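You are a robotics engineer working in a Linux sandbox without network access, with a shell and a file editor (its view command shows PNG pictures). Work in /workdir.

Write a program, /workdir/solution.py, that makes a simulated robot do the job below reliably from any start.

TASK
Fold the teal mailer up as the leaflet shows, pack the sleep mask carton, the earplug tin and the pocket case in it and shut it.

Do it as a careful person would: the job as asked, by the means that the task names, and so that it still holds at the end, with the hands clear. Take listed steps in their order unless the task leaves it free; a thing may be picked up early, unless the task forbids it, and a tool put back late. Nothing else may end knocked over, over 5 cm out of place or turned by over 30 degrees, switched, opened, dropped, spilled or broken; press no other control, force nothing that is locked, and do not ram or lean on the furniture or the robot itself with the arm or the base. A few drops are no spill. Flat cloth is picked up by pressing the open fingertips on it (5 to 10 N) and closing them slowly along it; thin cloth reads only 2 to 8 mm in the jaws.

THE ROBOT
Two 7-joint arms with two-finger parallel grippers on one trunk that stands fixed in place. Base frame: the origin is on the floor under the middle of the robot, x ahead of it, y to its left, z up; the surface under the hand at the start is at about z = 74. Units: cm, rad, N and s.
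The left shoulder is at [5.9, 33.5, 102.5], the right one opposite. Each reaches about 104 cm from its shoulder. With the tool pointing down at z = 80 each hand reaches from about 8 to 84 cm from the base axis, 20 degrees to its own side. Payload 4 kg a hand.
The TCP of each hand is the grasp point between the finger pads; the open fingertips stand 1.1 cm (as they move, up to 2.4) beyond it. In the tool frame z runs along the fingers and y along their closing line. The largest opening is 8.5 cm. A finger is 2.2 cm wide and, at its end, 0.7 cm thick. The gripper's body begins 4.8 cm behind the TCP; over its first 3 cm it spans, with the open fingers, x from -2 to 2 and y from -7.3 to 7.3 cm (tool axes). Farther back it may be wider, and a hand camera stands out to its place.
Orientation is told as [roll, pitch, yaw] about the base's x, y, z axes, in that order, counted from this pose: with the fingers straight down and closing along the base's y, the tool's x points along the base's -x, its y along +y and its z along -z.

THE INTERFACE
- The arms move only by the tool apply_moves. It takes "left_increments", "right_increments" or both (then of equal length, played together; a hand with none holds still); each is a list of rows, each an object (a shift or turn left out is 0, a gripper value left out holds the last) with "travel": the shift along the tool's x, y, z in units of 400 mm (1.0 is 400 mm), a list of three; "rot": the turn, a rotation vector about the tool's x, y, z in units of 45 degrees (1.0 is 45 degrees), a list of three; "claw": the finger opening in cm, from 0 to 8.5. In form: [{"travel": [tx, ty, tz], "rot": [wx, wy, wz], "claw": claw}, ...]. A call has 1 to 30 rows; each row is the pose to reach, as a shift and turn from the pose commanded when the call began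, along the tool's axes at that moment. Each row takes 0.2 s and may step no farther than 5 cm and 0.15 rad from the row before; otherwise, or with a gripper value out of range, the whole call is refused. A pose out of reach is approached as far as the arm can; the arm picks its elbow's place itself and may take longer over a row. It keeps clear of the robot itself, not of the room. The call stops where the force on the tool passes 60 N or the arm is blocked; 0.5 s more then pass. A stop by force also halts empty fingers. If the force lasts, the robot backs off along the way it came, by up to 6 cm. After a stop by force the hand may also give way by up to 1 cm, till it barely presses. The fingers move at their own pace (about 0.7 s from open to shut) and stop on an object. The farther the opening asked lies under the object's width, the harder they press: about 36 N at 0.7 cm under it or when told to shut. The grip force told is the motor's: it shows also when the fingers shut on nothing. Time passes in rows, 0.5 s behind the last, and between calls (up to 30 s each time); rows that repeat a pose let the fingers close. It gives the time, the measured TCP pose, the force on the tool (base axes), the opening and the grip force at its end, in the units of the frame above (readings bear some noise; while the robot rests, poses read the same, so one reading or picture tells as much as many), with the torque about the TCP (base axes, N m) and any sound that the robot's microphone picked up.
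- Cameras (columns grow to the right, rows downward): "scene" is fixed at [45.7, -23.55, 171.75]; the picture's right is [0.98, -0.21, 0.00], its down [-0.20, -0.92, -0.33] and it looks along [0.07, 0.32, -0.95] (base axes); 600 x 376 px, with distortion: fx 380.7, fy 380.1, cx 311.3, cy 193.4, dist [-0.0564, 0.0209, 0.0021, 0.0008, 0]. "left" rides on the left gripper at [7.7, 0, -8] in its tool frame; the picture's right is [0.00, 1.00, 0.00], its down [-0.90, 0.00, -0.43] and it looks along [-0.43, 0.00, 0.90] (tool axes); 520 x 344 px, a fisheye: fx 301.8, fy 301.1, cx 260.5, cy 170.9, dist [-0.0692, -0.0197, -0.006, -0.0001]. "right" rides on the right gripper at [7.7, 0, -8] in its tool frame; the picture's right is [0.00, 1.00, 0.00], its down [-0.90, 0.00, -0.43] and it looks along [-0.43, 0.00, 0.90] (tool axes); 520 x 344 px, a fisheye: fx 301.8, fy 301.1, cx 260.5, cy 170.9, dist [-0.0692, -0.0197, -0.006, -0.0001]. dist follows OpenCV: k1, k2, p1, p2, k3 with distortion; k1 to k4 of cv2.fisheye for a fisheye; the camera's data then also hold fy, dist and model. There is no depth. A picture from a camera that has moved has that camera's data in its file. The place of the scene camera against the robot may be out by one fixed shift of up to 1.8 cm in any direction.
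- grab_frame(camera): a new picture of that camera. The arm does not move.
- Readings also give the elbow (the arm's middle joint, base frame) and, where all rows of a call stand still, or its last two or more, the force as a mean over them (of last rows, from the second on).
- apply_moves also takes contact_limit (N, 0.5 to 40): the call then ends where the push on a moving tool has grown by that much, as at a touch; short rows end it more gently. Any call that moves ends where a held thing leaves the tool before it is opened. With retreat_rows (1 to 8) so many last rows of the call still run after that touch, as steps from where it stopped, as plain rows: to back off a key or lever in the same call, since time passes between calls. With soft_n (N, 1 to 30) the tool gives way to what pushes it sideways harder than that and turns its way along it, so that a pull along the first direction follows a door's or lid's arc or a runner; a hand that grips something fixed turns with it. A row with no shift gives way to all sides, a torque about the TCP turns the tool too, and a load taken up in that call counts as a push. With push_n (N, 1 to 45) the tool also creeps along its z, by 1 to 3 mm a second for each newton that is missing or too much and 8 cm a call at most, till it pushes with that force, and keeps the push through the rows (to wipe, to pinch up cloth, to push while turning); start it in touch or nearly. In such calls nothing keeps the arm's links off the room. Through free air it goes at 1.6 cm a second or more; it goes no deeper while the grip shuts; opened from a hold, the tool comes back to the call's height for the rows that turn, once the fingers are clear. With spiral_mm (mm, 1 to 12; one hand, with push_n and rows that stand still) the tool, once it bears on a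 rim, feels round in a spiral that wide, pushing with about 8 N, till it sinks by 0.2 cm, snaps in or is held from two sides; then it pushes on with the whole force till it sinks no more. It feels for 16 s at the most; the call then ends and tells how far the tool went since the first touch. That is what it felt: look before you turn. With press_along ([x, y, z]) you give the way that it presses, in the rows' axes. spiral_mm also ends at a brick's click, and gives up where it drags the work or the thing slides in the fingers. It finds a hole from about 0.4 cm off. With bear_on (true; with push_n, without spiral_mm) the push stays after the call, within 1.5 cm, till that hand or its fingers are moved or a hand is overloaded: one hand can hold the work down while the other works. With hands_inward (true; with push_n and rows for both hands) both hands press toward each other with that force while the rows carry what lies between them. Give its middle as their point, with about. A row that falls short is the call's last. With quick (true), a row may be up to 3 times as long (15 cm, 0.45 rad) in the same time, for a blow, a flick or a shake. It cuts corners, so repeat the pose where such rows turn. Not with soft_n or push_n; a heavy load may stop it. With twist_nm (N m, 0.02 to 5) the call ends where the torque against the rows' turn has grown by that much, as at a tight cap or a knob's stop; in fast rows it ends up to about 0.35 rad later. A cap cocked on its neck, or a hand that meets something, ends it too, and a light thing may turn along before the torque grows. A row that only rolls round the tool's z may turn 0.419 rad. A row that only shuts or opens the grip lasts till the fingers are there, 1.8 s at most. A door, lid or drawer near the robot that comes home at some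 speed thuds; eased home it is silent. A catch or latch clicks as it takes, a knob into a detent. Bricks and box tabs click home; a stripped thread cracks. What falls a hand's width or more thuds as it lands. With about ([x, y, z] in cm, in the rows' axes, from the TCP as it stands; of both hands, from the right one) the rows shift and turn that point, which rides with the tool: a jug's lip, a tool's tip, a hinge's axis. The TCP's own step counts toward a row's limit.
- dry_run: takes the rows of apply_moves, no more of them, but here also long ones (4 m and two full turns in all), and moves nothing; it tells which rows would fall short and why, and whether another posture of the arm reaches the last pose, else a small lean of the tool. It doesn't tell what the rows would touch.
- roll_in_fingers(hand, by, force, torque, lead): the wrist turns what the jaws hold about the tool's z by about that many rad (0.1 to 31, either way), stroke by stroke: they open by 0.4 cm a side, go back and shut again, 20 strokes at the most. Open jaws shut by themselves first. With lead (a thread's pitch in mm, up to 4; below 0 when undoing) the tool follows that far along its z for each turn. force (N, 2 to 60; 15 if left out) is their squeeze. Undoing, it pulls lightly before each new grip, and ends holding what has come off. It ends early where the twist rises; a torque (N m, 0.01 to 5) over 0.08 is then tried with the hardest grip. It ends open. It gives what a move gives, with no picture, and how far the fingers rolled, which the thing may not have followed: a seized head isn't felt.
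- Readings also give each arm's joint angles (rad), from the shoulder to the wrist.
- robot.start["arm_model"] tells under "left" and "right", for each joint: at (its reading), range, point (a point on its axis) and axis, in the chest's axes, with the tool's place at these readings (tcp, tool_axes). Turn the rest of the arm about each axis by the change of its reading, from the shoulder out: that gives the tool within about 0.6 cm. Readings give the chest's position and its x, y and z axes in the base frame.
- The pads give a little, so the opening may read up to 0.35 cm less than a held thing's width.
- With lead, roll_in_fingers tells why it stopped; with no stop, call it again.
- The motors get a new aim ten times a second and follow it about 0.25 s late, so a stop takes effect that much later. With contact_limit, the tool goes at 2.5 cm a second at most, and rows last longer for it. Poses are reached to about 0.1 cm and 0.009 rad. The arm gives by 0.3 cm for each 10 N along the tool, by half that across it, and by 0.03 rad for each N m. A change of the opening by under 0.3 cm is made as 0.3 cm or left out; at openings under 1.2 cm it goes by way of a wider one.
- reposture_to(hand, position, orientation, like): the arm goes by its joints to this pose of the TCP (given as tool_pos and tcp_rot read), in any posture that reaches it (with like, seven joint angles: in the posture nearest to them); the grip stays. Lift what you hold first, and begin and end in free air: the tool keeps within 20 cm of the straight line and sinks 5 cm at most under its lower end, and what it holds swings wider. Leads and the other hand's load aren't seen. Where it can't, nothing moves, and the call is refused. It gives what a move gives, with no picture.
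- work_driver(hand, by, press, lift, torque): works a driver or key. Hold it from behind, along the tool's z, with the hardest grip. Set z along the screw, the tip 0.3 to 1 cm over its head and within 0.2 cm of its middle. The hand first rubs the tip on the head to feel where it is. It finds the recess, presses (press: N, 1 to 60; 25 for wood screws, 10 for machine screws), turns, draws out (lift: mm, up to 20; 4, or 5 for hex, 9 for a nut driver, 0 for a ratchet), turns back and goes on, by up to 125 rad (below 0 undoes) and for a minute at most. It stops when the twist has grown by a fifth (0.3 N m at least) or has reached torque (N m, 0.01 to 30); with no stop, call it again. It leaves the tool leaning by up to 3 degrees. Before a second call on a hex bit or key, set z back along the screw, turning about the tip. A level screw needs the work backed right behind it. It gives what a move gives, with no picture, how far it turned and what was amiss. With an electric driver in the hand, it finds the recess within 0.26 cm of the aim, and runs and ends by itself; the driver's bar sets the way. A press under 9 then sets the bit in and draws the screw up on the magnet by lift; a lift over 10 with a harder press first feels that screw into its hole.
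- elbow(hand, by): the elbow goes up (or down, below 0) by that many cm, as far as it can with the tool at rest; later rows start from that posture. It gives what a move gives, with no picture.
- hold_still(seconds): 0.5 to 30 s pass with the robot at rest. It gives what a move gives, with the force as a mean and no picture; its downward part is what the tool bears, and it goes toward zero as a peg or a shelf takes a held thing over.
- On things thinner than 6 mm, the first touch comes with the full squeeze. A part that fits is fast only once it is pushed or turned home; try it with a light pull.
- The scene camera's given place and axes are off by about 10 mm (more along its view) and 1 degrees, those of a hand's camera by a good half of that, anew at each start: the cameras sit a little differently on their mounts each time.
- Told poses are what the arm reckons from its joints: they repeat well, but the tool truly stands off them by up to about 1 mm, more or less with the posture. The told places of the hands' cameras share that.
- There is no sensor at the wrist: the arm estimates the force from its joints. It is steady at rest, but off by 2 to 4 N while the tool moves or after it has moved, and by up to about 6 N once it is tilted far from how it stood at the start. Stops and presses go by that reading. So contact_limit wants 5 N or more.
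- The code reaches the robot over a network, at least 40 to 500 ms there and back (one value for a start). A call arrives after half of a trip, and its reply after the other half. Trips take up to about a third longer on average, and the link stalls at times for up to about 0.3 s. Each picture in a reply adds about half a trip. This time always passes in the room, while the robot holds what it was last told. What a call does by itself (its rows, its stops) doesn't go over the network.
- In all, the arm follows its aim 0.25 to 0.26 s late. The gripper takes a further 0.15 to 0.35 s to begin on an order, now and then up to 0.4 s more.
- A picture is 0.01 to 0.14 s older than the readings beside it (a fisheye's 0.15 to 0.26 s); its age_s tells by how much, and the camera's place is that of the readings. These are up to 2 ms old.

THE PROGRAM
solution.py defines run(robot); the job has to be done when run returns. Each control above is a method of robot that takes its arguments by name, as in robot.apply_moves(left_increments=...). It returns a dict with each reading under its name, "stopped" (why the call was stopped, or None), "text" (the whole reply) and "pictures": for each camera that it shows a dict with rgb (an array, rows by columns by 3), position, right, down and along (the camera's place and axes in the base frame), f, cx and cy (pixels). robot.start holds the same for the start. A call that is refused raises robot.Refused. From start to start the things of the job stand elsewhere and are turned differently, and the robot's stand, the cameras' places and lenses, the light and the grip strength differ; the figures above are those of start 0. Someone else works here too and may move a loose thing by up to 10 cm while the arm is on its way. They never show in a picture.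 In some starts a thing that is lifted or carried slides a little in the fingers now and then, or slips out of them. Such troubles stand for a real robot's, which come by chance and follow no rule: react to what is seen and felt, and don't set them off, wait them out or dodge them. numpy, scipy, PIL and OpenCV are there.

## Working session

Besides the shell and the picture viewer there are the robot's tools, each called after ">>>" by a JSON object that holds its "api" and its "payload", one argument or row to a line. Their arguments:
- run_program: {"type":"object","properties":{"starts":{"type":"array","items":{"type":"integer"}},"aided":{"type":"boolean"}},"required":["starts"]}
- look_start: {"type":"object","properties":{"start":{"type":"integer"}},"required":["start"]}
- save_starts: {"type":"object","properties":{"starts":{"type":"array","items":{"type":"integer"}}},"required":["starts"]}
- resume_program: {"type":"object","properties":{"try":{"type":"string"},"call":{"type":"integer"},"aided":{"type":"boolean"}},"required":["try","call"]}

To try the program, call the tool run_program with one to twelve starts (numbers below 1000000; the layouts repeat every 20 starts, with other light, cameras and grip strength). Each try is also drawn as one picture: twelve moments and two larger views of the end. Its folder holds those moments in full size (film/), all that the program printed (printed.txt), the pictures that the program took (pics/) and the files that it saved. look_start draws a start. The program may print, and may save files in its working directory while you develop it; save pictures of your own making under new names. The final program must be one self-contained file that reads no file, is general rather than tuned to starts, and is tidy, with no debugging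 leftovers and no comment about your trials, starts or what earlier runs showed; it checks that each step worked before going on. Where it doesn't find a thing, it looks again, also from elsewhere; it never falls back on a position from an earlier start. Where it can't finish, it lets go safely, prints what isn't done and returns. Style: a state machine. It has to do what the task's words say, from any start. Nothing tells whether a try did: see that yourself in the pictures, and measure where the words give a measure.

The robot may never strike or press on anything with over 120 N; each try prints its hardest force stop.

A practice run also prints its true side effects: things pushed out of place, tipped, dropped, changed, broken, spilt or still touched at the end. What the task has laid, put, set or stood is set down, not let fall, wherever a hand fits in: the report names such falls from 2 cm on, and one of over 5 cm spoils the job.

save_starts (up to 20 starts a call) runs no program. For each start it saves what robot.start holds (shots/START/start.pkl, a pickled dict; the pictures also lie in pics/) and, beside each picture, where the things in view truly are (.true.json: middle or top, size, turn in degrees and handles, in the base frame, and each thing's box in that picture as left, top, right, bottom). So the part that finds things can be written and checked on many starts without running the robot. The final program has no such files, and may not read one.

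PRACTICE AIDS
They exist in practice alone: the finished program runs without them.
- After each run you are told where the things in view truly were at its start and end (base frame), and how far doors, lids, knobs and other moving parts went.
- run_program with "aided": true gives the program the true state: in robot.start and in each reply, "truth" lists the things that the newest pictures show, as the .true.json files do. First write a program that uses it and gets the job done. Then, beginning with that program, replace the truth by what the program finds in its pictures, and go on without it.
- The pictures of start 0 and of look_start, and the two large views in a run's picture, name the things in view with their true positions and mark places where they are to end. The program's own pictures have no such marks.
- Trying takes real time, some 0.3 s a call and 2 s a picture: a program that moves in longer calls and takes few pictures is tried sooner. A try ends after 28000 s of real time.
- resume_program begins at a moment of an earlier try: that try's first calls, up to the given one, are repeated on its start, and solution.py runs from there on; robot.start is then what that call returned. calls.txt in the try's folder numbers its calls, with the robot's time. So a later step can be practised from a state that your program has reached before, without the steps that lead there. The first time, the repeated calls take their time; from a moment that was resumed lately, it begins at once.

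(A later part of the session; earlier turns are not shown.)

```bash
        self.look({"back": 10}, [side])
        frame = self.frame
        if self.box["outer", side] < 35:
            self.lift_side_flap(side)
        else:
            arms.move(side, rolling(frame, side, 17, 22), rolling(frame, side, 17, 8), under_side_flap(frame, side, 82), step=2)
        arms.move(side, *[rolling(frame, side, *tip) for tip in ((8.2, 10.6), (6.5, 9.8), (5.2, 8.4), (4.7, 6.4))], step=1)
        self.peek("half")
        if side == RIGHT:
            self.leave_front_wall(holder)
            arms.move(holder, *[on_back_ear(frame, holder, self.box["back"], above, 4) for above in (11, 5, 0)])
            self.pinch(holder)
            arms.move(holder, *[on_back_ear(frame, holder, a) for a in sweep(self.box["back"], 95, 4)])
            arms.move(holder, on_back_ear(frame, holder, 91))
            self.peek("upright")
        self.box.update(zip(roll(side) + ears(side), (90, 93, 86, 90, 90)))
        self.lock_side(side)
        arms.grip(holder, 4)
        arms.move(holder, arms.shift(holder, -10 * arms.goal[holder].R[:, 2]))
        self.box.update(front=89, back=89)
        self.look({("outer", side): 20, "lid": 10})
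        self.expect(("outer", side), 82)

    # ------------------------------------------------------------ states: packing

    def carry(self, name, *poses, **options):
        """Move the right hand with a thing in its jaws. If it is lost, remember where."""
        arms = self.arms
        why = arms.move(RIGHT, *poses, carrying=True, **options)
        if abs(arms.opening(RIGHT) + 0.1 - THINGS[name].grip) > 0.45 or "left the tool" in (why or ""):
            self.places[name] = Place(*arms.point(RIGHT)[:2], self.places[name].yaw, TRAY_FLOOR + THICK)
            raise Trouble(f"the {name} is not in the jaws")
        return why

    def pick(self, name):
        """Hover over a thing until a picture shows it right between the jaws, then take it."""
        arms, width, frame = self.arms, THINGS[name].grip, grasp_frame(name, self.places)
        arms.move(RIGHT, on_thing(frame, name, (0, 0, 24), 8.5))
        for _ in range(5):
            arms.move(RIGHT, on_thing(frame, name, (0, 0, 10)))
            picture, place, aimed = self.shoot(RIGHT), self.places[name], frame
            place = find_thing([picture], name, place, 4, place.top) or find_thing([picture], name, place, 12, place.top)
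            self.places[name] = place or self.places[name]
            frame = grasp_frame(name, self.places)
            if np.linalg.norm(frame.origin - aimed.origin) < 0.6 and abs(frame.yaw - aimed.yaw) < 25:
                break
        foot = np.clip(self.places[name].top - THICK - 0.2, TRAY_FLOOR - 0.1 * self.tries, 3)
        arms.move(RIGHT, on_thing(frame, name, (0, 0, 7), width + 1.1), on_thing(frame, name, (0, 0, foot + 2.3)))
        arms.move(RIGHT, on_thing(frame, name, (0, 0, foot)), step=0.5, contact_limit=9)
        if frame.local(arms.point(RIGHT, open_tips(width)))[2] > foot + 1.4:
            raise Trouble(f"a finger has met something beside the {name}")
        arms.grip(RIGHT, width - 0.8)
        self.carry(name, on_thing(frame, name, (0, 0, 3)), step=1)
        return frame

    def pack(self, name):
        """Carry a thing round the upright lid and set it down on the box's middle line.

        The hand has room only there, so the carton goes on the floor and the other two go on top of it.
        """
        arms, (u, foot) = self.arms, PACKED_AT[name]
        arms.rest(LEFT)
        self.search(name)
        if self.in_box(name):
            del self.places[name]
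            return
        self.move_box(float(np.clip(self.places[name].y + 23, self.box["y"], 26)))
        source, frame, entry = self.pick(name), self.frame, 0.0 if name == "carton" else u
        self.carry(name, on_thing(source, name, (0, 0, 8.5)),
                   *[on_thing(frame, name, (*spot, 8.5)) for spot in ((-1.5, -22), (-1.5, -10), (entry, 0))], step=3)
        self.peek("over")
        for _ in range(3):
            if name == "carton":
                frame = self.aim_carton()
            self.carry(name, *[on_thing(frame, name, point) for point in (
                (entry, 0, 8.5), (entry, 0, foot + 0.9), (u, 0, foot + 0.6), (u, 0, CARD - 0.2))], step=0.5, contact_limit=9)
            if frame.local(arms.point(RIGHT))[2] < 5:
                break
            self.carry(name, on_thing(frame, name, (entry, 0, 8.5)))
            self.measure([self.shoot(RIGHT)], {})
            frame = self.frame
        else:
            self.carry(name, on_thing(frame, name, (-1.5, -22, 8.5)), on_thing(source, name, (0, 0, 8.5)))
            self.carry(name, on_thing(source, name, (0, 0, 0)), step=0.5, contact_limit=9)
            raise Trouble(f"the {name} does not go in")
        self.peek("down")
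        arms.grip(RIGHT, THINGS[name].grip + 0.9)
        arms.move(RIGHT, arms.shift(RIGHT, 3 * UP), on_thing(frame, name, (0, 0, 14)), step=1.5)
        self.peek("inside")
        arms.move(RIGHT, on_thing(frame, name, (-3, -8, 26), 8.5))
        del self.places[name]

    def aim_carton(self):
        """The carton has little room, so see how it sits in the jaws. Returns the box's frame, shifted to suit."""
        frame, foot = self.frame, self.arms.point(RIGHT, open_tips(THINGS["carton"].grip)) - 0.45 * UP
        held = find_thing([self.shoot(RIGHT)], "carton", foot, 2.5, foot[2] - TABLE + THICK)
        slid = (vec(held.x, held.y, 0) - foot) @ frame.axes[:, 0] if held else 0.0
        return Frame(*frame.world((-np.clip(slid, -0.8, 2.5), 0, 0))[:2], frame.yaw)

    # ------------------------------------------------------------ states: shutting

    def fold_wing(self, side):
        """One hand holds the lid's top edge while the other folds the wing on its side."""
        self.move_box(10.0)
        arms, frame, wing = self.arms, self.frame, ("wing", side)
        arms.move(side, frame.pose((6, 20 * side, 26), tool(90 * side, 0, 45 * side), 0))
        arms.move(-side, on_lid_edge(frame, -side, 13, 5), on_lid_edge(frame, -side, 0, 5))
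        self.pinch(-side)
        self.fold_flap(side, 1, (HALF_U, LID_V, 13.0), 4.0, 0, 168, 64 - 0.6 * SIDE_LEAN[side])
        arms.move(side, arms.shift(side, 8 * UP))
        arms.grip(-side, 5)
        arms.move(-side, on_lid_edge(frame, -side, 13, 5))
        self.box[wing] = 85
        self.look({wing: 85, "lid": 10})
        self.expect(wing, 78)

    def crease_tuck(self):
        """Pinch the tuck from the right, bend the lid far down and back, then the tuck."""
        arms, frame, lid, tuck = self.arms, self.frame, self.box["lid"], self.box["tuck"]
        arms.move(RIGHT, frame.pose((6, -22, 24), tool(-90, 0, -75), 4), frame.pose((6, -22, 22), tool(-180, 0, -85)),
                  on_tuck(frame, lid, tuck, -14), on_tuck(frame, lid, tuck))
        self.pinch(RIGHT)
        bends = ((lid, tuck), (42, 15), (80, 10), (42, 45), (42, 97), (42, 52))
        arms.move(RIGHT, *[on_tuck(frame, *b) for pair in zip(bends, bends[1:]) for b in sweep(*pair, 6)[1:]])
        arms.grip(RIGHT, 4)
        arms.move(RIGHT, on_tuck(frame, 42, 52, -18), frame.pose((-5, -18, 24), tool(-90, 0, -60), 8))
        self.box.update(lid=43, tuck=51)

    def shut_lid(self):
        """The left hand holds the box down; the right one steers the tuck in behind the front wall."""
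        arms, frame, R = self.arms, self.frame, tool(180, 0, 60)

        def holding(v, z):
            return frame.pose((3.6, v, z), R, 0, (0, -0.7 * np.sign(R[2, 1]), 2.4))

        arms.move(LEFT, holding(16, 20), holding(16, 14), holding(10, 8.5), holding(8.6, 7.2))
        arms.move(LEFT, holding(8.6, 5.5), step=0.4)
        if self.box["tuck"] < 35:
            self.crease_tuck()
        self.peek("creased")
        lid, tuck = self.box["lid"], self.box["tuck"]
        arms.move(RIGHT, frame.pose((-4, -4, 23), tool(-90, 0, -20), 8.5))
        if lid < 72:
            arms.move(RIGHT, cage(frame, lid, tuck, 4.8, 3, 3), cage(frame, lid, tuck, 4.8, 0.3, 0.6))
            bends = ((lid, tuck, 4.8, 0, 0.4), (58, 68, 4.8, 0, 0.4), (58, 82, 4.8, 0, 0.6), (51, 95, 4.8, 0, 0.6),
                     (45, 111, 4.8, 0, 0), (60, 110, 4.4, 0, 0), (70, 105, 3.2, 0, 0))
            for pair in zip(bends, bends[1:]):
                arms.move(RIGHT, *[cage(frame, *b) for b in sweep(*pair, 3)[1:]])
        arms.move(RIGHT, on_lid(frame, 70))
        arms.move(RIGHT, *[on_lid(frame, a) for a in (78, 85, 90, 93)], step=0.4)
        self.peek("shut")
        arms.move(RIGHT, on_lid(frame, 90, 8), step=0.6)
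        self.unpress(LEFT)
        self.box.update(lid=90, tuck=88)
        self.look({"lid": 50})
        self.expect("lid", 83)
        arms.rest(*HAND)


E
python3 - <<'E'
exec(open('/workdir/dev/ed.py').read())
sub('c','''    Returns the state and, for each panel, the share of its expected edge points that were found in place.''','''    Returns the state and the share of the expected edge points that were found in place.''')
between('c','    good = found &','    for i, side in enumerate(cameras)','    support = np.sum(found & (abs(misses(values)) < 2)) / max(len(found), 30)\n')
sub('b','''            if carrying or "contact_limit" in options:
                return why
''','''            if "contact_limit" in options or carrying and "left the tool" in why:
                return why
''')
sub('b','''        return [above._replace(p=above.p - unit(span)''','''        return [above._replace(p=above.p - unit(span)''')
H='/workdir/dev/harness.py'
sub(H,"    sh=np.concatenate(list(sup.values())).mean()\n","    sh=sup\n")
sub(H,"s.state.startswith(p)","s.sname.startswith(p)"); sub(H,"s.state.startswith('pack')","s.sname.startswith('pack')"); sub(H,"state=s.state,fit","state=s.sname,fit")
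between(H,'    def locate(','def sig(r)','''    def locate(s,near):
        s.robot.T={}; CONTRAST.clear(); r=super().locate(near)
        log(f'  {s.robot.n} locate',*[s.item_err(n,s.places[n]) for n in THINGS if n in r],np.round(CONTRAST,2)*100); return r
    def items(s):
        return ' '.join(f'{n}{s.frame.local(t["centre"])}t{t["tilt"]}' for n in NM if (t:=s.robot.T.get(NM[n])))
    def pick(s,name):
        CONTRAST.clear(); r=super().pick(name); log(f'  {s.robot.n} picked',s.hands(),np.round(CONTRAST,2)*100); return r
    def step(s,name,subject,creases):
        s.sname=name; a=s.arms
        if 'clock' not in s.robot.last: a.note(s.robot.hold_still(seconds=0.5))
        keep={k:v for k,v in s.__dict__.items() if k not in ('robot','arms','pictures')}
        pickle.dump(dict(job=keep,arms=dict(base=a.base,goal=a.goal,clicks=a.clicks),n=s.robot.n,sig=sig(getattr(s.robot,'last',s.robot.start)),T=s.robot.all),open(f'ckpt{s.robot.n:04d}.pkl','wb'))
        log(f'{s.robot.n} == {name} {subject} try{s.tries} t={a.reply["clock"]:.0f}')
        if name==STOP: raise SystemExit
        try: return super().step(name,subject,creases)
        except (Trouble,s.robot.Refused) as e:
            log('  TROUBLE',s.robot.n,str(e)[:200],[f'{f.name}:{f.lineno}' for f in traceback.extract_tb(e.__traceback__)][2:],s.hands())
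            if HALT:
                for c in ('scene','left','right'): s.robot.grab_frame(camera=c)
                raise SystemExit
            raise
''')
sub(H,"; state=c['job']['state']",""); sub(H,"job.run(state)","job.run()"); sub(H,"    except Exception: log(","    except SystemExit: pass\n    except Exception: log(")
sub(H,"job=Dev(Wrapped(robot)); state='survey'","job=Dev(Wrapped(robot))")
M='/workdir/dev/mock.py'
sub(M,"Arms.ELBOW_OUT","Arms.POSTURE[h]"); sub(M,"def step(s,st): s.robot.state=st; return super().step(st)","def step(s,st,a,b): s.robot.state=st+''.join(map(str,a)); return super().step(st,a,b)")
sub(M,"j.run('square_up')","j.state=2; j.run()")
sub(M,"max(s.o[h],getattr(s,'held',0.27))","max(s.o[h],0.9 if s.state.startswith('roll') and h==int(s.state[9:]) else THINGS[s.state[4:]].grip if s.state.startswith('pack') and 0<s.o[h]!=4 else 0.27)")
sub('/workdir/dev/mock_things.py',"lambda pics,name,*a,**k: j.places[name]","lambda pics,name,near,within,*a,**k: j.places[name] if within>3 else None")
E
cat > /tmp/a.py <<'E'
exec(open('/workdir/dev/tray.py').read())
NM={'carton':'sleep mask carton','tin':'earplug tin','case':'pocket case'}
for D in ['072_start0','072_start1','072_start2','072_start3','072_start4','072_start5','072_start8','072_start9','056_start6','056_start7']:
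    P,err,T,c=case('runs/'+D); pics=[loadpic(f,err) for f in P]; out=D[4:]
    for tag,S,near,w in (('3v',pics[8:11],(48,-15),28),('1v',pics[8:9],(48,-15),28)):
        for n in NM:
            r=find_thing(S,n,near,w,least=0); t=T[NM[n]]
            out+=f' | {np.hypot(r[0]-t["centre"][0],r[1]-t["centre"][1]):.2f} {wrap(r[2]-t["yaw"],180 if n=="carton" else 90)*(n!="tin"):2.0f} c{CONTRAST[-1]:.2f}'
    print(out)
E
python3 /tmp/a.py; python3 dev/mock.py | grep -v "is folded"
```

```text
start0 | 0.08  0 c0.75 | 0.13  0 c0.82 | 0.13  0 c0.80 | 0.15  0 c0.55 | 0.11 -0 c0.77 | 0.12 -2 c0.80
start1 | 0.21 -0 c0.75 | 0.10 -0 c0.82 | 0.06 -0 c0.64 | 0.28 -0 c0.85 | 0.27 -0 c0.72 | 0.20 -1 c0.69
start2 | 0.08  0 c0.83 | 0.15  0 c0.85 | 0.06  2 c0.65 | 0.13  0 c0.85 | 0.10  0 c0.83 | 0.15  2 c0.78
start3 | 0.06 -0 c0.82 | 0.07  0 c0.74 | 0.04 -0 c0.82 | 0.09 -0 c0.84 | 0.16  0 c0.58 | 0.04 -1 c0.87
start4 | 0.07 -1 c0.77 | 0.08  0 c0.83 | 0.07 -0 c0.73 | 0.13  0 c0.84 | 0.14  0 c0.83 | 0.08  1 c0.75
start5 | 0.09 -0 c0.69 | 0.13 -0 c0.88 | 0.09 -0 c0.55 | 0.07 -1 c0.92 | 0.19 -0 c0.86 | 0.13  1 c0.58
start8 | 0.11  0 c0.76 | 0.06  0 c0.81 | 0.05  1 c0.68 | 0.27  0 c0.72 | 0.26  0 c0.80 | 0.05  2 c0.80
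start9 | 0.09 -1 c0.75 | 0.11  0 c0.83 | 0.10  1 c0.71 | 0.13 -0 c0.86 | 0.13  0 c0.75 | 0.12 -0 c0.77
start6 | 0.09 -1 c0.66 | 0.07  0 c0.82 | 0.05 -0 c0.56 | 0.22 -1 c0.86 | 0.23  0 c0.74 | 0.17 -2 c0.45
start7 | 0.07 -0 c0.72 | 0.16  0 c0.84 | 0.06  1 c0.66 | 0.03 -0 c0.89 | 0.03  0 c0.82 | 0.12  1 c0.88
0 e32 end(47,10) t598: [roll_side1 y59@7]
1 e22 end(45,10) t609: [square_up y59@3] [roll_side1 y59@9]
2 e22 end(45,10) t606: [roll_side1 y59@9]
3 e32 end(47,10) t584: [roll_side1 y59@7]
4 e22 end(45,10) t600: [roll_side1 y59@9]
5 e27 end(45,10) t607: [roll_side1 y59@9]
6 e19 end(45,19) t615: [square_up y62@3] [raise_front_wall arms13@11] [fold_ears1 y65@9] [roll_side1 y62@7]
7 e27 end(45,10) t593: [roll_side1 y59@9]
8 e22 end(45,10) t587: [roll_side1 y59@9]
9 e27 end(45,16) t604: [fold_ears1 y61@9] [roll_side1 y59@9]
10 e32 end(47,15) t607: [square_up y59@9] [raise_front_wall y59@0 arms15@11] [raise_back_wall y59@0] [crease_back_wall y59@0] [fold_ears1 y66@9] [fold_ears-1 y59@17] [roll_side-1 y59@40] [roll_side1 y64@7]
11 e32 end(47,10) t579: [roll_side1 y59@7]
12 e24 end(45,10) t597: [roll_side1 y59@9]
13 e28 end(45,10) t603: [square_up y64@3] [roll_side1 y59@9]
14 e32 end(47,10) t603: [roll_side1 y59@7]
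15 e23 end(45,19) t609: [raise_back_wall Lerr3.8@19 y68@18] [crease_back_wall Lerr34.6@0 y67@0] [roll_side1 y59@9]
16 e24 end(45,10) t605: [roll_side1 y59@9]
17 e28 end(45,10) t590: [roll_side1 y59@9]
18 e21 end(45,10) t587: [roll_side1 y59@9]
19 e26 end(45,10) t589: [roll_side1 y59@9]
pack: the carton is not in the jaws
pack: the carton is not in the jaws
pack: the carton is not in the jaws
pack: the carton is not in the jaws
pack: the carton is not in the jaws
Not done: pack, pack, pack, fold_wing, fold_wing, shut_lid
pack: the carton is not in the jaws
pack: the carton is not in the jaws
pack: the carton is not in the jaws
pack: the carton is not in the jaws
pack: the carton is not in the jaws
Not done: pack, pack, pack, fold_wing, fold_wing, shut_lid
pack: the carton is not in the jaws
pack: the carton is not in the jaws
pack: the carton is not in the jaws
pack: the carton is not in the jaws
pack: the carton is not in the jaws
Not done: pack, pack, pack, fold_wing, fold_wing, shut_lid
pack: the carton is not in the jaws
pack: the carton is not in the jaws
pack: the carton is not in the jaws
pack: the carton is not in the jaws
pack: the carton is not in the jaws
Not done: pack, pack, pack, fold_wing, fold_wing, shut_lid
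pack: the carton is not in the jaws
pack: the carton is not in the jaws
pack: the carton is not in the jaws
pack: the carton is not in the jaws
pack: the carton is not in the jaws
Not done: pack, pack, pack, fold_wing, fold_wing, shut_lid
pack: the carton is not in the jaws
pack: the carton is not in the jaws
pack: the carton is not in the jaws
pack: the carton is not in the jaws
pack: the carton is not in the jaws
Not done: pack, pack, pack, fold_wing, fold_wing, shut_lid
pack: the carton is not in the jaws
pack: the carton is not in the jaws
pack: the carton is not in the jaws
pack: the carton is not in the jaws
pack: the carton is not in the jaws
Not done: pack, pack, pack, fold_wing, fold_wing, shut_lid
pack: the carton is not in the jaws
pack: the carton is not in the jaws
pack: the carton is not in the jaws
pack: the carton is not in the jaws
pack: the carton is not in the jaws
Not done: pack, pack, pack, fold_wing, fold_wing, shut_lid
pack: the carton is not in the jaws
pack: the carton is not in the jaws
pack: the carton is not in the jaws
pack: the carton is not in the jaws
pack: the carton is not in the jaws
Not done: pack, pack, pack, fold_wing, fold_wing, shut_lid
pack: the carton is not in the jaws
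pack: the carton is not in the jaws
pack: the carton is not in the jaws
pack: the carton is not in the jaws
pack: the carton is not in the jaws
Not done: pack, pack, pack, fold_wing, fold_wing, shut_lid
pack: the carton is not in the jaws
pack: the carton is not in the jaws
pack: the carton is not in the jaws
pack: the carton is not in the jaws
pack: the carton is not in the jaws
Not done: pack, pack, pack, fold_wing, fold_wing, shut_lid
pack: the carton is not in the jaws
pack: the carton is not in the jaws
pack: the carton is not in the jaws
pack: the carton is not in the jaws
pack: the carton is not in the jaws
Not done: pack, pack, pack, fold_wing, fold_wing, shut_lid
pack: the carton is not in the jaws
pack: the carton is not in the jaws
pack: the carton is not in the jaws
pack: the carton is not in the jaws
pack: the carton is not in the jaws
Not done: pack, pack, pack, fold_wing, fold_wing, shut_lid
pack: the carton is not in the jaws
pack: the carton is not in the jaws
pack: the carton is not in the jaws
pack: the carton is not in the jaws
pack: the carton is not in the jaws
Not done: pack, pack, pack, fold_wing, fold_wing, shut_lid
pack: the carton is not in the jaws
pack: the carton is not in the jaws
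pack: the carton is not in the jaws
pack: the carton is not in the jaws
pack: the carton is not in the jaws
Not done: pack, pack, pack, fold_wing, fold_wing, shut_lid
pack: the carton is not in the jaws
pack: the carton is not in the jaws
pack: the carton is not in the jaws
pack: the carton is not in the jaws
pack: the carton is not in the jaws
Not done: pack, pack, pack, fold_wing, fold_wing, shut_lid
pack: the carton is not in the jaws
pack: the carton is not in the jaws
pack: the carton is not in the jaws
pack: the carton is not in the jaws
pack: the carton is not in the jaws
Not done: pack, pack, pack, fold_wing, fold_wing, shut_lid
pack: the carton is not in the jaws
pack: the carton is not in the jaws
pack: the carton is not in the jaws
pack: the carton is not in the jaws
pack: the carton is not in the jaws
Not done: pack, pack, pack, fold_wing, fold_wing, shut_lid
pack: the carton is not in the jaws
pack: the carton is not in the jaws
pack: the carton is not in the jaws
pack: the carton is not in the jaws
pack: the carton is not in the jaws
Not done: pack, pack, pack, fold_wing, fold_wing, shut_lid
pack: the carton is not in the jaws
pack: the carton is not in the jaws
pack: the carton is not in the jaws
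pack: the carton is not in the jaws
pack: the carton is not in the jaws
Not done: pack, pack, pack, fold_wing, fold_wing, shut_lid
```

```bash
cd /workdir; wc -l src/*.py dev/*.py; cat src/a_head.py src/b_arms.py
```

```text
    82 src/a_head.py
   173 src/b_arms.py
   279 src/c_vision.py
   125 src/d_things.py
   144 src/e_moves.py
   564 src/f_job.py
     2 src/z_run.py
     6 dev/ed.py
    32 dev/exp.py
    21 dev/feas.py
    27 dev/geo.py
   113 dev/harness.py
    46 dev/kin.py
    47 dev/lib0.py
   358 dev/lib1.py
    12 dev/looks.py
    83 dev/mock.py
     7 dev/mock_things.py
    12 dev/mont.py
    18 dev/rect.py
    18 dev/survey.py
    11 dev/t1.py
    24 dev/t2.py
    10 dev/t3.py
     4 dev/t4.py
    12 dev/t_side.py
    12 dev/tray.py
    21 dev/vt.py
    11 dev/x_base.py
  2274 total
"""Fold the teal mailer, pack three things in it and shut it.

Lengths are in cm and angles in degrees. A side is +1 (left) or -1 (right) and also names that hand.
The mailer's frame has its origin on the table under the middle of the floor panel, u toward the lid,
v to the left and z up.
"""
import re
from collections import namedtuple
from contextlib import suppress

import cv2
import numpy as np
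from scipy.optimize import minimize
from scipy.spatial.transform import Rotation

LEFT, RIGHT = 1, -1
HAND = {LEFT: "left", RIGHT: "right"}
TABLE = 74.0
UP = np.array([0.0, 0.0, 1.0])
FINGERS_DOWN = np.diag([-1.0, 1.0, -1.0])
SHUT_TIP = (0.0, 0.0, 2.4)

Pose = namedtuple("Pose", "p R claw")


class Trouble(Exception):
    """A step did not work; the state machine looks again and repeats it."""


# ---------------------------------------------------------------- geometry

def vec(*values):
    return np.array(values, float)


def unit(v):
    return np.asarray(v, float) / np.linalg.norm(v)


def cos_sin(angle):
    return np.cos(np.radians(angle)), np.sin(np.radians(angle))


def wrap(angle, period=360.0):
    return (angle + period / 2) % period - period / 2


def turn(axis, angle):
    """Rotation matrix about an axis, which is a vector or one of 'x', 'y', 'z'."""
    if isinstance(axis, str):
        axis = np.eye(3)["xyz".index(axis)]
    return cv2.Rodrigues(np.radians(angle) * np.asarray(axis, float))[0]


def tool(twist, ahead=0.0, left=0.0):
    """Fingers down, twisted about the vertical, the wrist leaning ahead and to the left."""
    return cv2.Rodrigues(np.radians(vec(-left, ahead, 0)))[0] @ turn("z", twist) @ FINGERS_DOWN


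def tip_length(opening):
    """How far the fingertips stand beyond the TCP at an opening."""
    return np.sqrt(5.75 ** 2 - (opening / 2 - 0.57) ** 2) - 3.32


class Frame:
    """An upright frame on the table."""

    def __init__(self, x=0.0, y=0.0, yaw=0.0):
        self.origin, self.yaw, self.axes = vec(x, y, TABLE), yaw, turn("z", yaw)

    def world(self, points):
        return self.origin + np.asarray(points, float) @ self.axes.T

    def local(self, points):
        return (np.asarray(points, float) - self.origin) @ self.axes

    def pose(self, point, R, claw=None, at=SHUT_TIP):
        """The pose that brings the tool's point `at` to a point of this frame."""
        R = self.axes @ R
        return Pose(self.world(point) - R @ np.asarray(at, float), R, claw)


# ---------------------------------------------------------------- arms

def lean_and_twist(side, R):
    """An orientation as lean (a rotation vector) and twist, counted so that the wrist can follow."""
    back = -R[:, 2]
    axis = np.cross(UP, back)
    size = np.linalg.norm(axis)
    lean = axis / size * np.arctan2(size, back[2]) if size > 1e-9 else np.zeros(3)
    flat = cv2.Rodrigues(-lean)[0] @ R @ FINGERS_DOWN
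    twist = side * np.degrees(np.arctan2(flat[1, 0], flat[0, 0]))
    return np.r_[lean, np.radians(side * ((twist + 62) % 360 - 62))]


def shoulder(side):
    return vec(5.9, 33.5 * side, 102.5)


def arm_span(side, pose):
    """From the shoulder to the wrist; the arm bends and stretches between about 25 and 72 cm."""
    return pose.p - 31 * pose.R[:, 2] - shoulder(side)


def within_reach(side, place, make):
    """make(ahead, left) with the least lean toward or away from the shoulder that leaves the arm some slack."""
    toward = unit((shoulder(side) - place)[:2])
    poses = [make(*(lean * toward)) for lean in sorted(range(-24, 50, 3), key=abs)]
    return min(poses, key=lambda pose: max(20.0, abs(np.linalg.norm(arm_span(side, pose)) - 48)))


def roomy_lean(make):
    """A sideways lean for the left hand's pose make(lean) at which that arm is not cramped."""
    return max((20, 10, 30, 0, 35, -10, -20), key=lambda lean: min(27.0, np.linalg.norm(arm_span(LEFT, make(lean)))))


class Arms:
    """Moves both hands through lists of poses."""

    HOME = {LEFT: Pose(vec(41, 50, 102), tool(90), None), RIGHT: Pose(vec(43, -38, 102), tool(-90), None)}
    POSTURE = {LEFT: [-0.35, 0.25, 0.1, 1.7, 0.0, 1.2, 2.0], RIGHT: [-0.55, 0.3, -0.3, 1.7, 0.1, 1.2, 1.9]}

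    def __init__(self, robot):
        self.robot, self.reply, self.clicks = robot, robot.start, 0
        self.base = {side: self.measured(side) for side in HAND}
        self.goal = dict(self.base)

    def measured(self, side):
        R = Rotation.from_euler("xyz", self.reply[HAND[side] + "_tcp_rot"]).as_matrix() @ FINGERS_DOWN
        return Pose(np.array(self.reply[HAND[side] + "_tool_pos"], float), R, None)

    def point(self, side, at=SHUT_TIP):
        pose = self.measured(side)
        return pose.p + pose.R @ np.asarray(at, float)

    def opening(self, side):
        return self.reply[HAND[side] + "_opening"]

    def force(self, side):
        return np.array(self.reply[HAND[side] + "_force"], float)

    def listen(self, reply):
        self.clicks += sum(line.count("click") for line in reply["text"].splitlines() if "heard" in line)
        return reply

    def note(self, reply):
        self.reply = self.listen(reply)

    def path(self, side, keys, step, pace):
        p, R = self.base[side][:2]
        rows = []
        for key in keys:
            a, b = lean_and_twist(side, R), lean_and_twist(side, key.R)
            count = max(1, int(np.ceil(max(np.linalg.norm(key.p - p) / step, np.linalg.norm(b - a) / pace) - 1e-6)))
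            for part in np.arange(1, count + 1) / count:
                mid = a + (b - a) * part
                Q = cv2.Rodrigues(mid[:3])[0] @ turn("z", np.degrees(mid[3])) @ FINGERS_DOWN
                rows.append(Pose(p + (key.p - p) * part, Q, key.claw))
            p, R = key[:2]
        return rows

    def increments(self, side, rows):
        p, R = self.base[side][:2]
        return [dict(travel=(R.T @ (row.p - p) / 40).tolist(),
                     rot=(Rotation.from_matrix(R.T @ row.R).as_rotvec() / (np.pi / 4)).tolist(),
                     **({} if row.claw is None else {"claw": float(np.clip(row.claw, 0, 8.5))})) for row in rows]

    def play(self, keys, step=4.0, pace=0.12, carrying=False, **options):
        """Take each hand in `keys` through its poses. Returns why it stopped early, or None.

        A grip that is loosened on purpose also ends a call; unless something is carried, the rest is played then.
        """
        paths = {side: self.path(side, poses, step, pace) for side, poses in keys.items()}
        self.goal.update({side: Pose(*path[-1][:2], None) for side, path in paths.items()})
        done, length = 0, max(map(len, paths.values()))
        while done < length:
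            for side in HAND:
                if side not in paths and self.base[side].p is not self.goal[side].p:
                    paths[side] = [self.goal[side]]
            count = min(30, length - done)
            rows = {side: [path[min(i, len(path) - 1)] for i in range(done, done + count)]
                    for side, path in paths.items()}
            self.note(self.robot.apply_moves(
                **{HAND[side] + "_increments": self.increments(side, rows[side]) for side in rows}, **options))
            why = self.reply["stopped"]
            if not why and "approached as far as" in self.reply["text"]:
                why = "out of reach"
            if not why:
                self.base.update({side: rows[side][-1] for side in rows})
                done += count
                continue
            self.base = {side: self.measured(side) for side in HAND}
            if "left the tool" in why and not carrying:
                row = re.search(r"in row (\d+)", self.reply["text"])
                done += int(row.group(1)) - 1 if row else 0
                for side in paths:
                    rest = paths[side][min(done, len(paths[side]) - 1):]
                    paths[side] = self.path(side, rest, step, pace)
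                done, length = 0, max(map(len, paths.values()))
                continue
            self.goal.update({side: self.base[side] for side in keys})
            if "contact_limit" in options or carrying and "left the tool" in why:
                return why
            raise Trouble(why)
        return None

    def move(self, side, *keys, **options):
        return self.play({side: keys}, **options)

    def wait(self, seconds):
        self.note(self.robot.hold_still(seconds=seconds))

    def shift(self, side, by, claw=None):
        """The hand's present goal, shifted."""
        return Pose(self.goal[side].p + by, self.goal[side].R, claw)

    def grip(self, side, claw):
        self.move(side, self.shift(side, 0, claw))
        return self.opening(side)

    def way_home(self, side):
        """Straight up to a safe height, then over to the hand's resting place."""
        above = self.shift(side, UP * max(0.0, TABLE + 27 - self.goal[side].p[2]))
        span = arm_span(side, above)
        return [above._replace(p=above.p - unit(span) * max(0.0, np.linalg.norm(span) - 69)), self.HOME[side]]

    def rest(self, *sides):
        self.play({side: self.way_home(side) for side in sides})

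    def swing_elbow(self, side, like):
        """Without moving the hand, take the posture that is nearest to these joint angles."""
        p, R = self.goal[side][:2]
        angles = Rotation.from_matrix(R @ FINGERS_DOWN).as_euler("xyz")
        self.note(self.robot.reposture_to(hand=HAND[side], position=p.tolist(), orientation=angles.tolist(), like=like))
        self.base[side] = self.goal[side] = self.measured(side)

    def start_afresh(self):
        """Bring both arms to their resting places in a known posture."""
        self.rest(*HAND)
        for side in HAND:
            self.swing_elbow(side, self.POSTURE[side])

    def let_go(self):
        """Open both hands and draw them back, whatever stops them on the way."""
        def back(side, length, claw=None):
            return self.shift(side, -length * self.goal[side].R[:, 2], claw)

        self.goal = dict(self.base)
        for way in (lambda side: [back(side, 0.7, max(4.0, self.opening(side) + 1))], lambda side: [back(side, 9)],
                    self.way_home):
            for side in HAND:
                with suppress(Trouble, self.robot.Refused):
                    self.move(side, *way(side), step=2.5)
```

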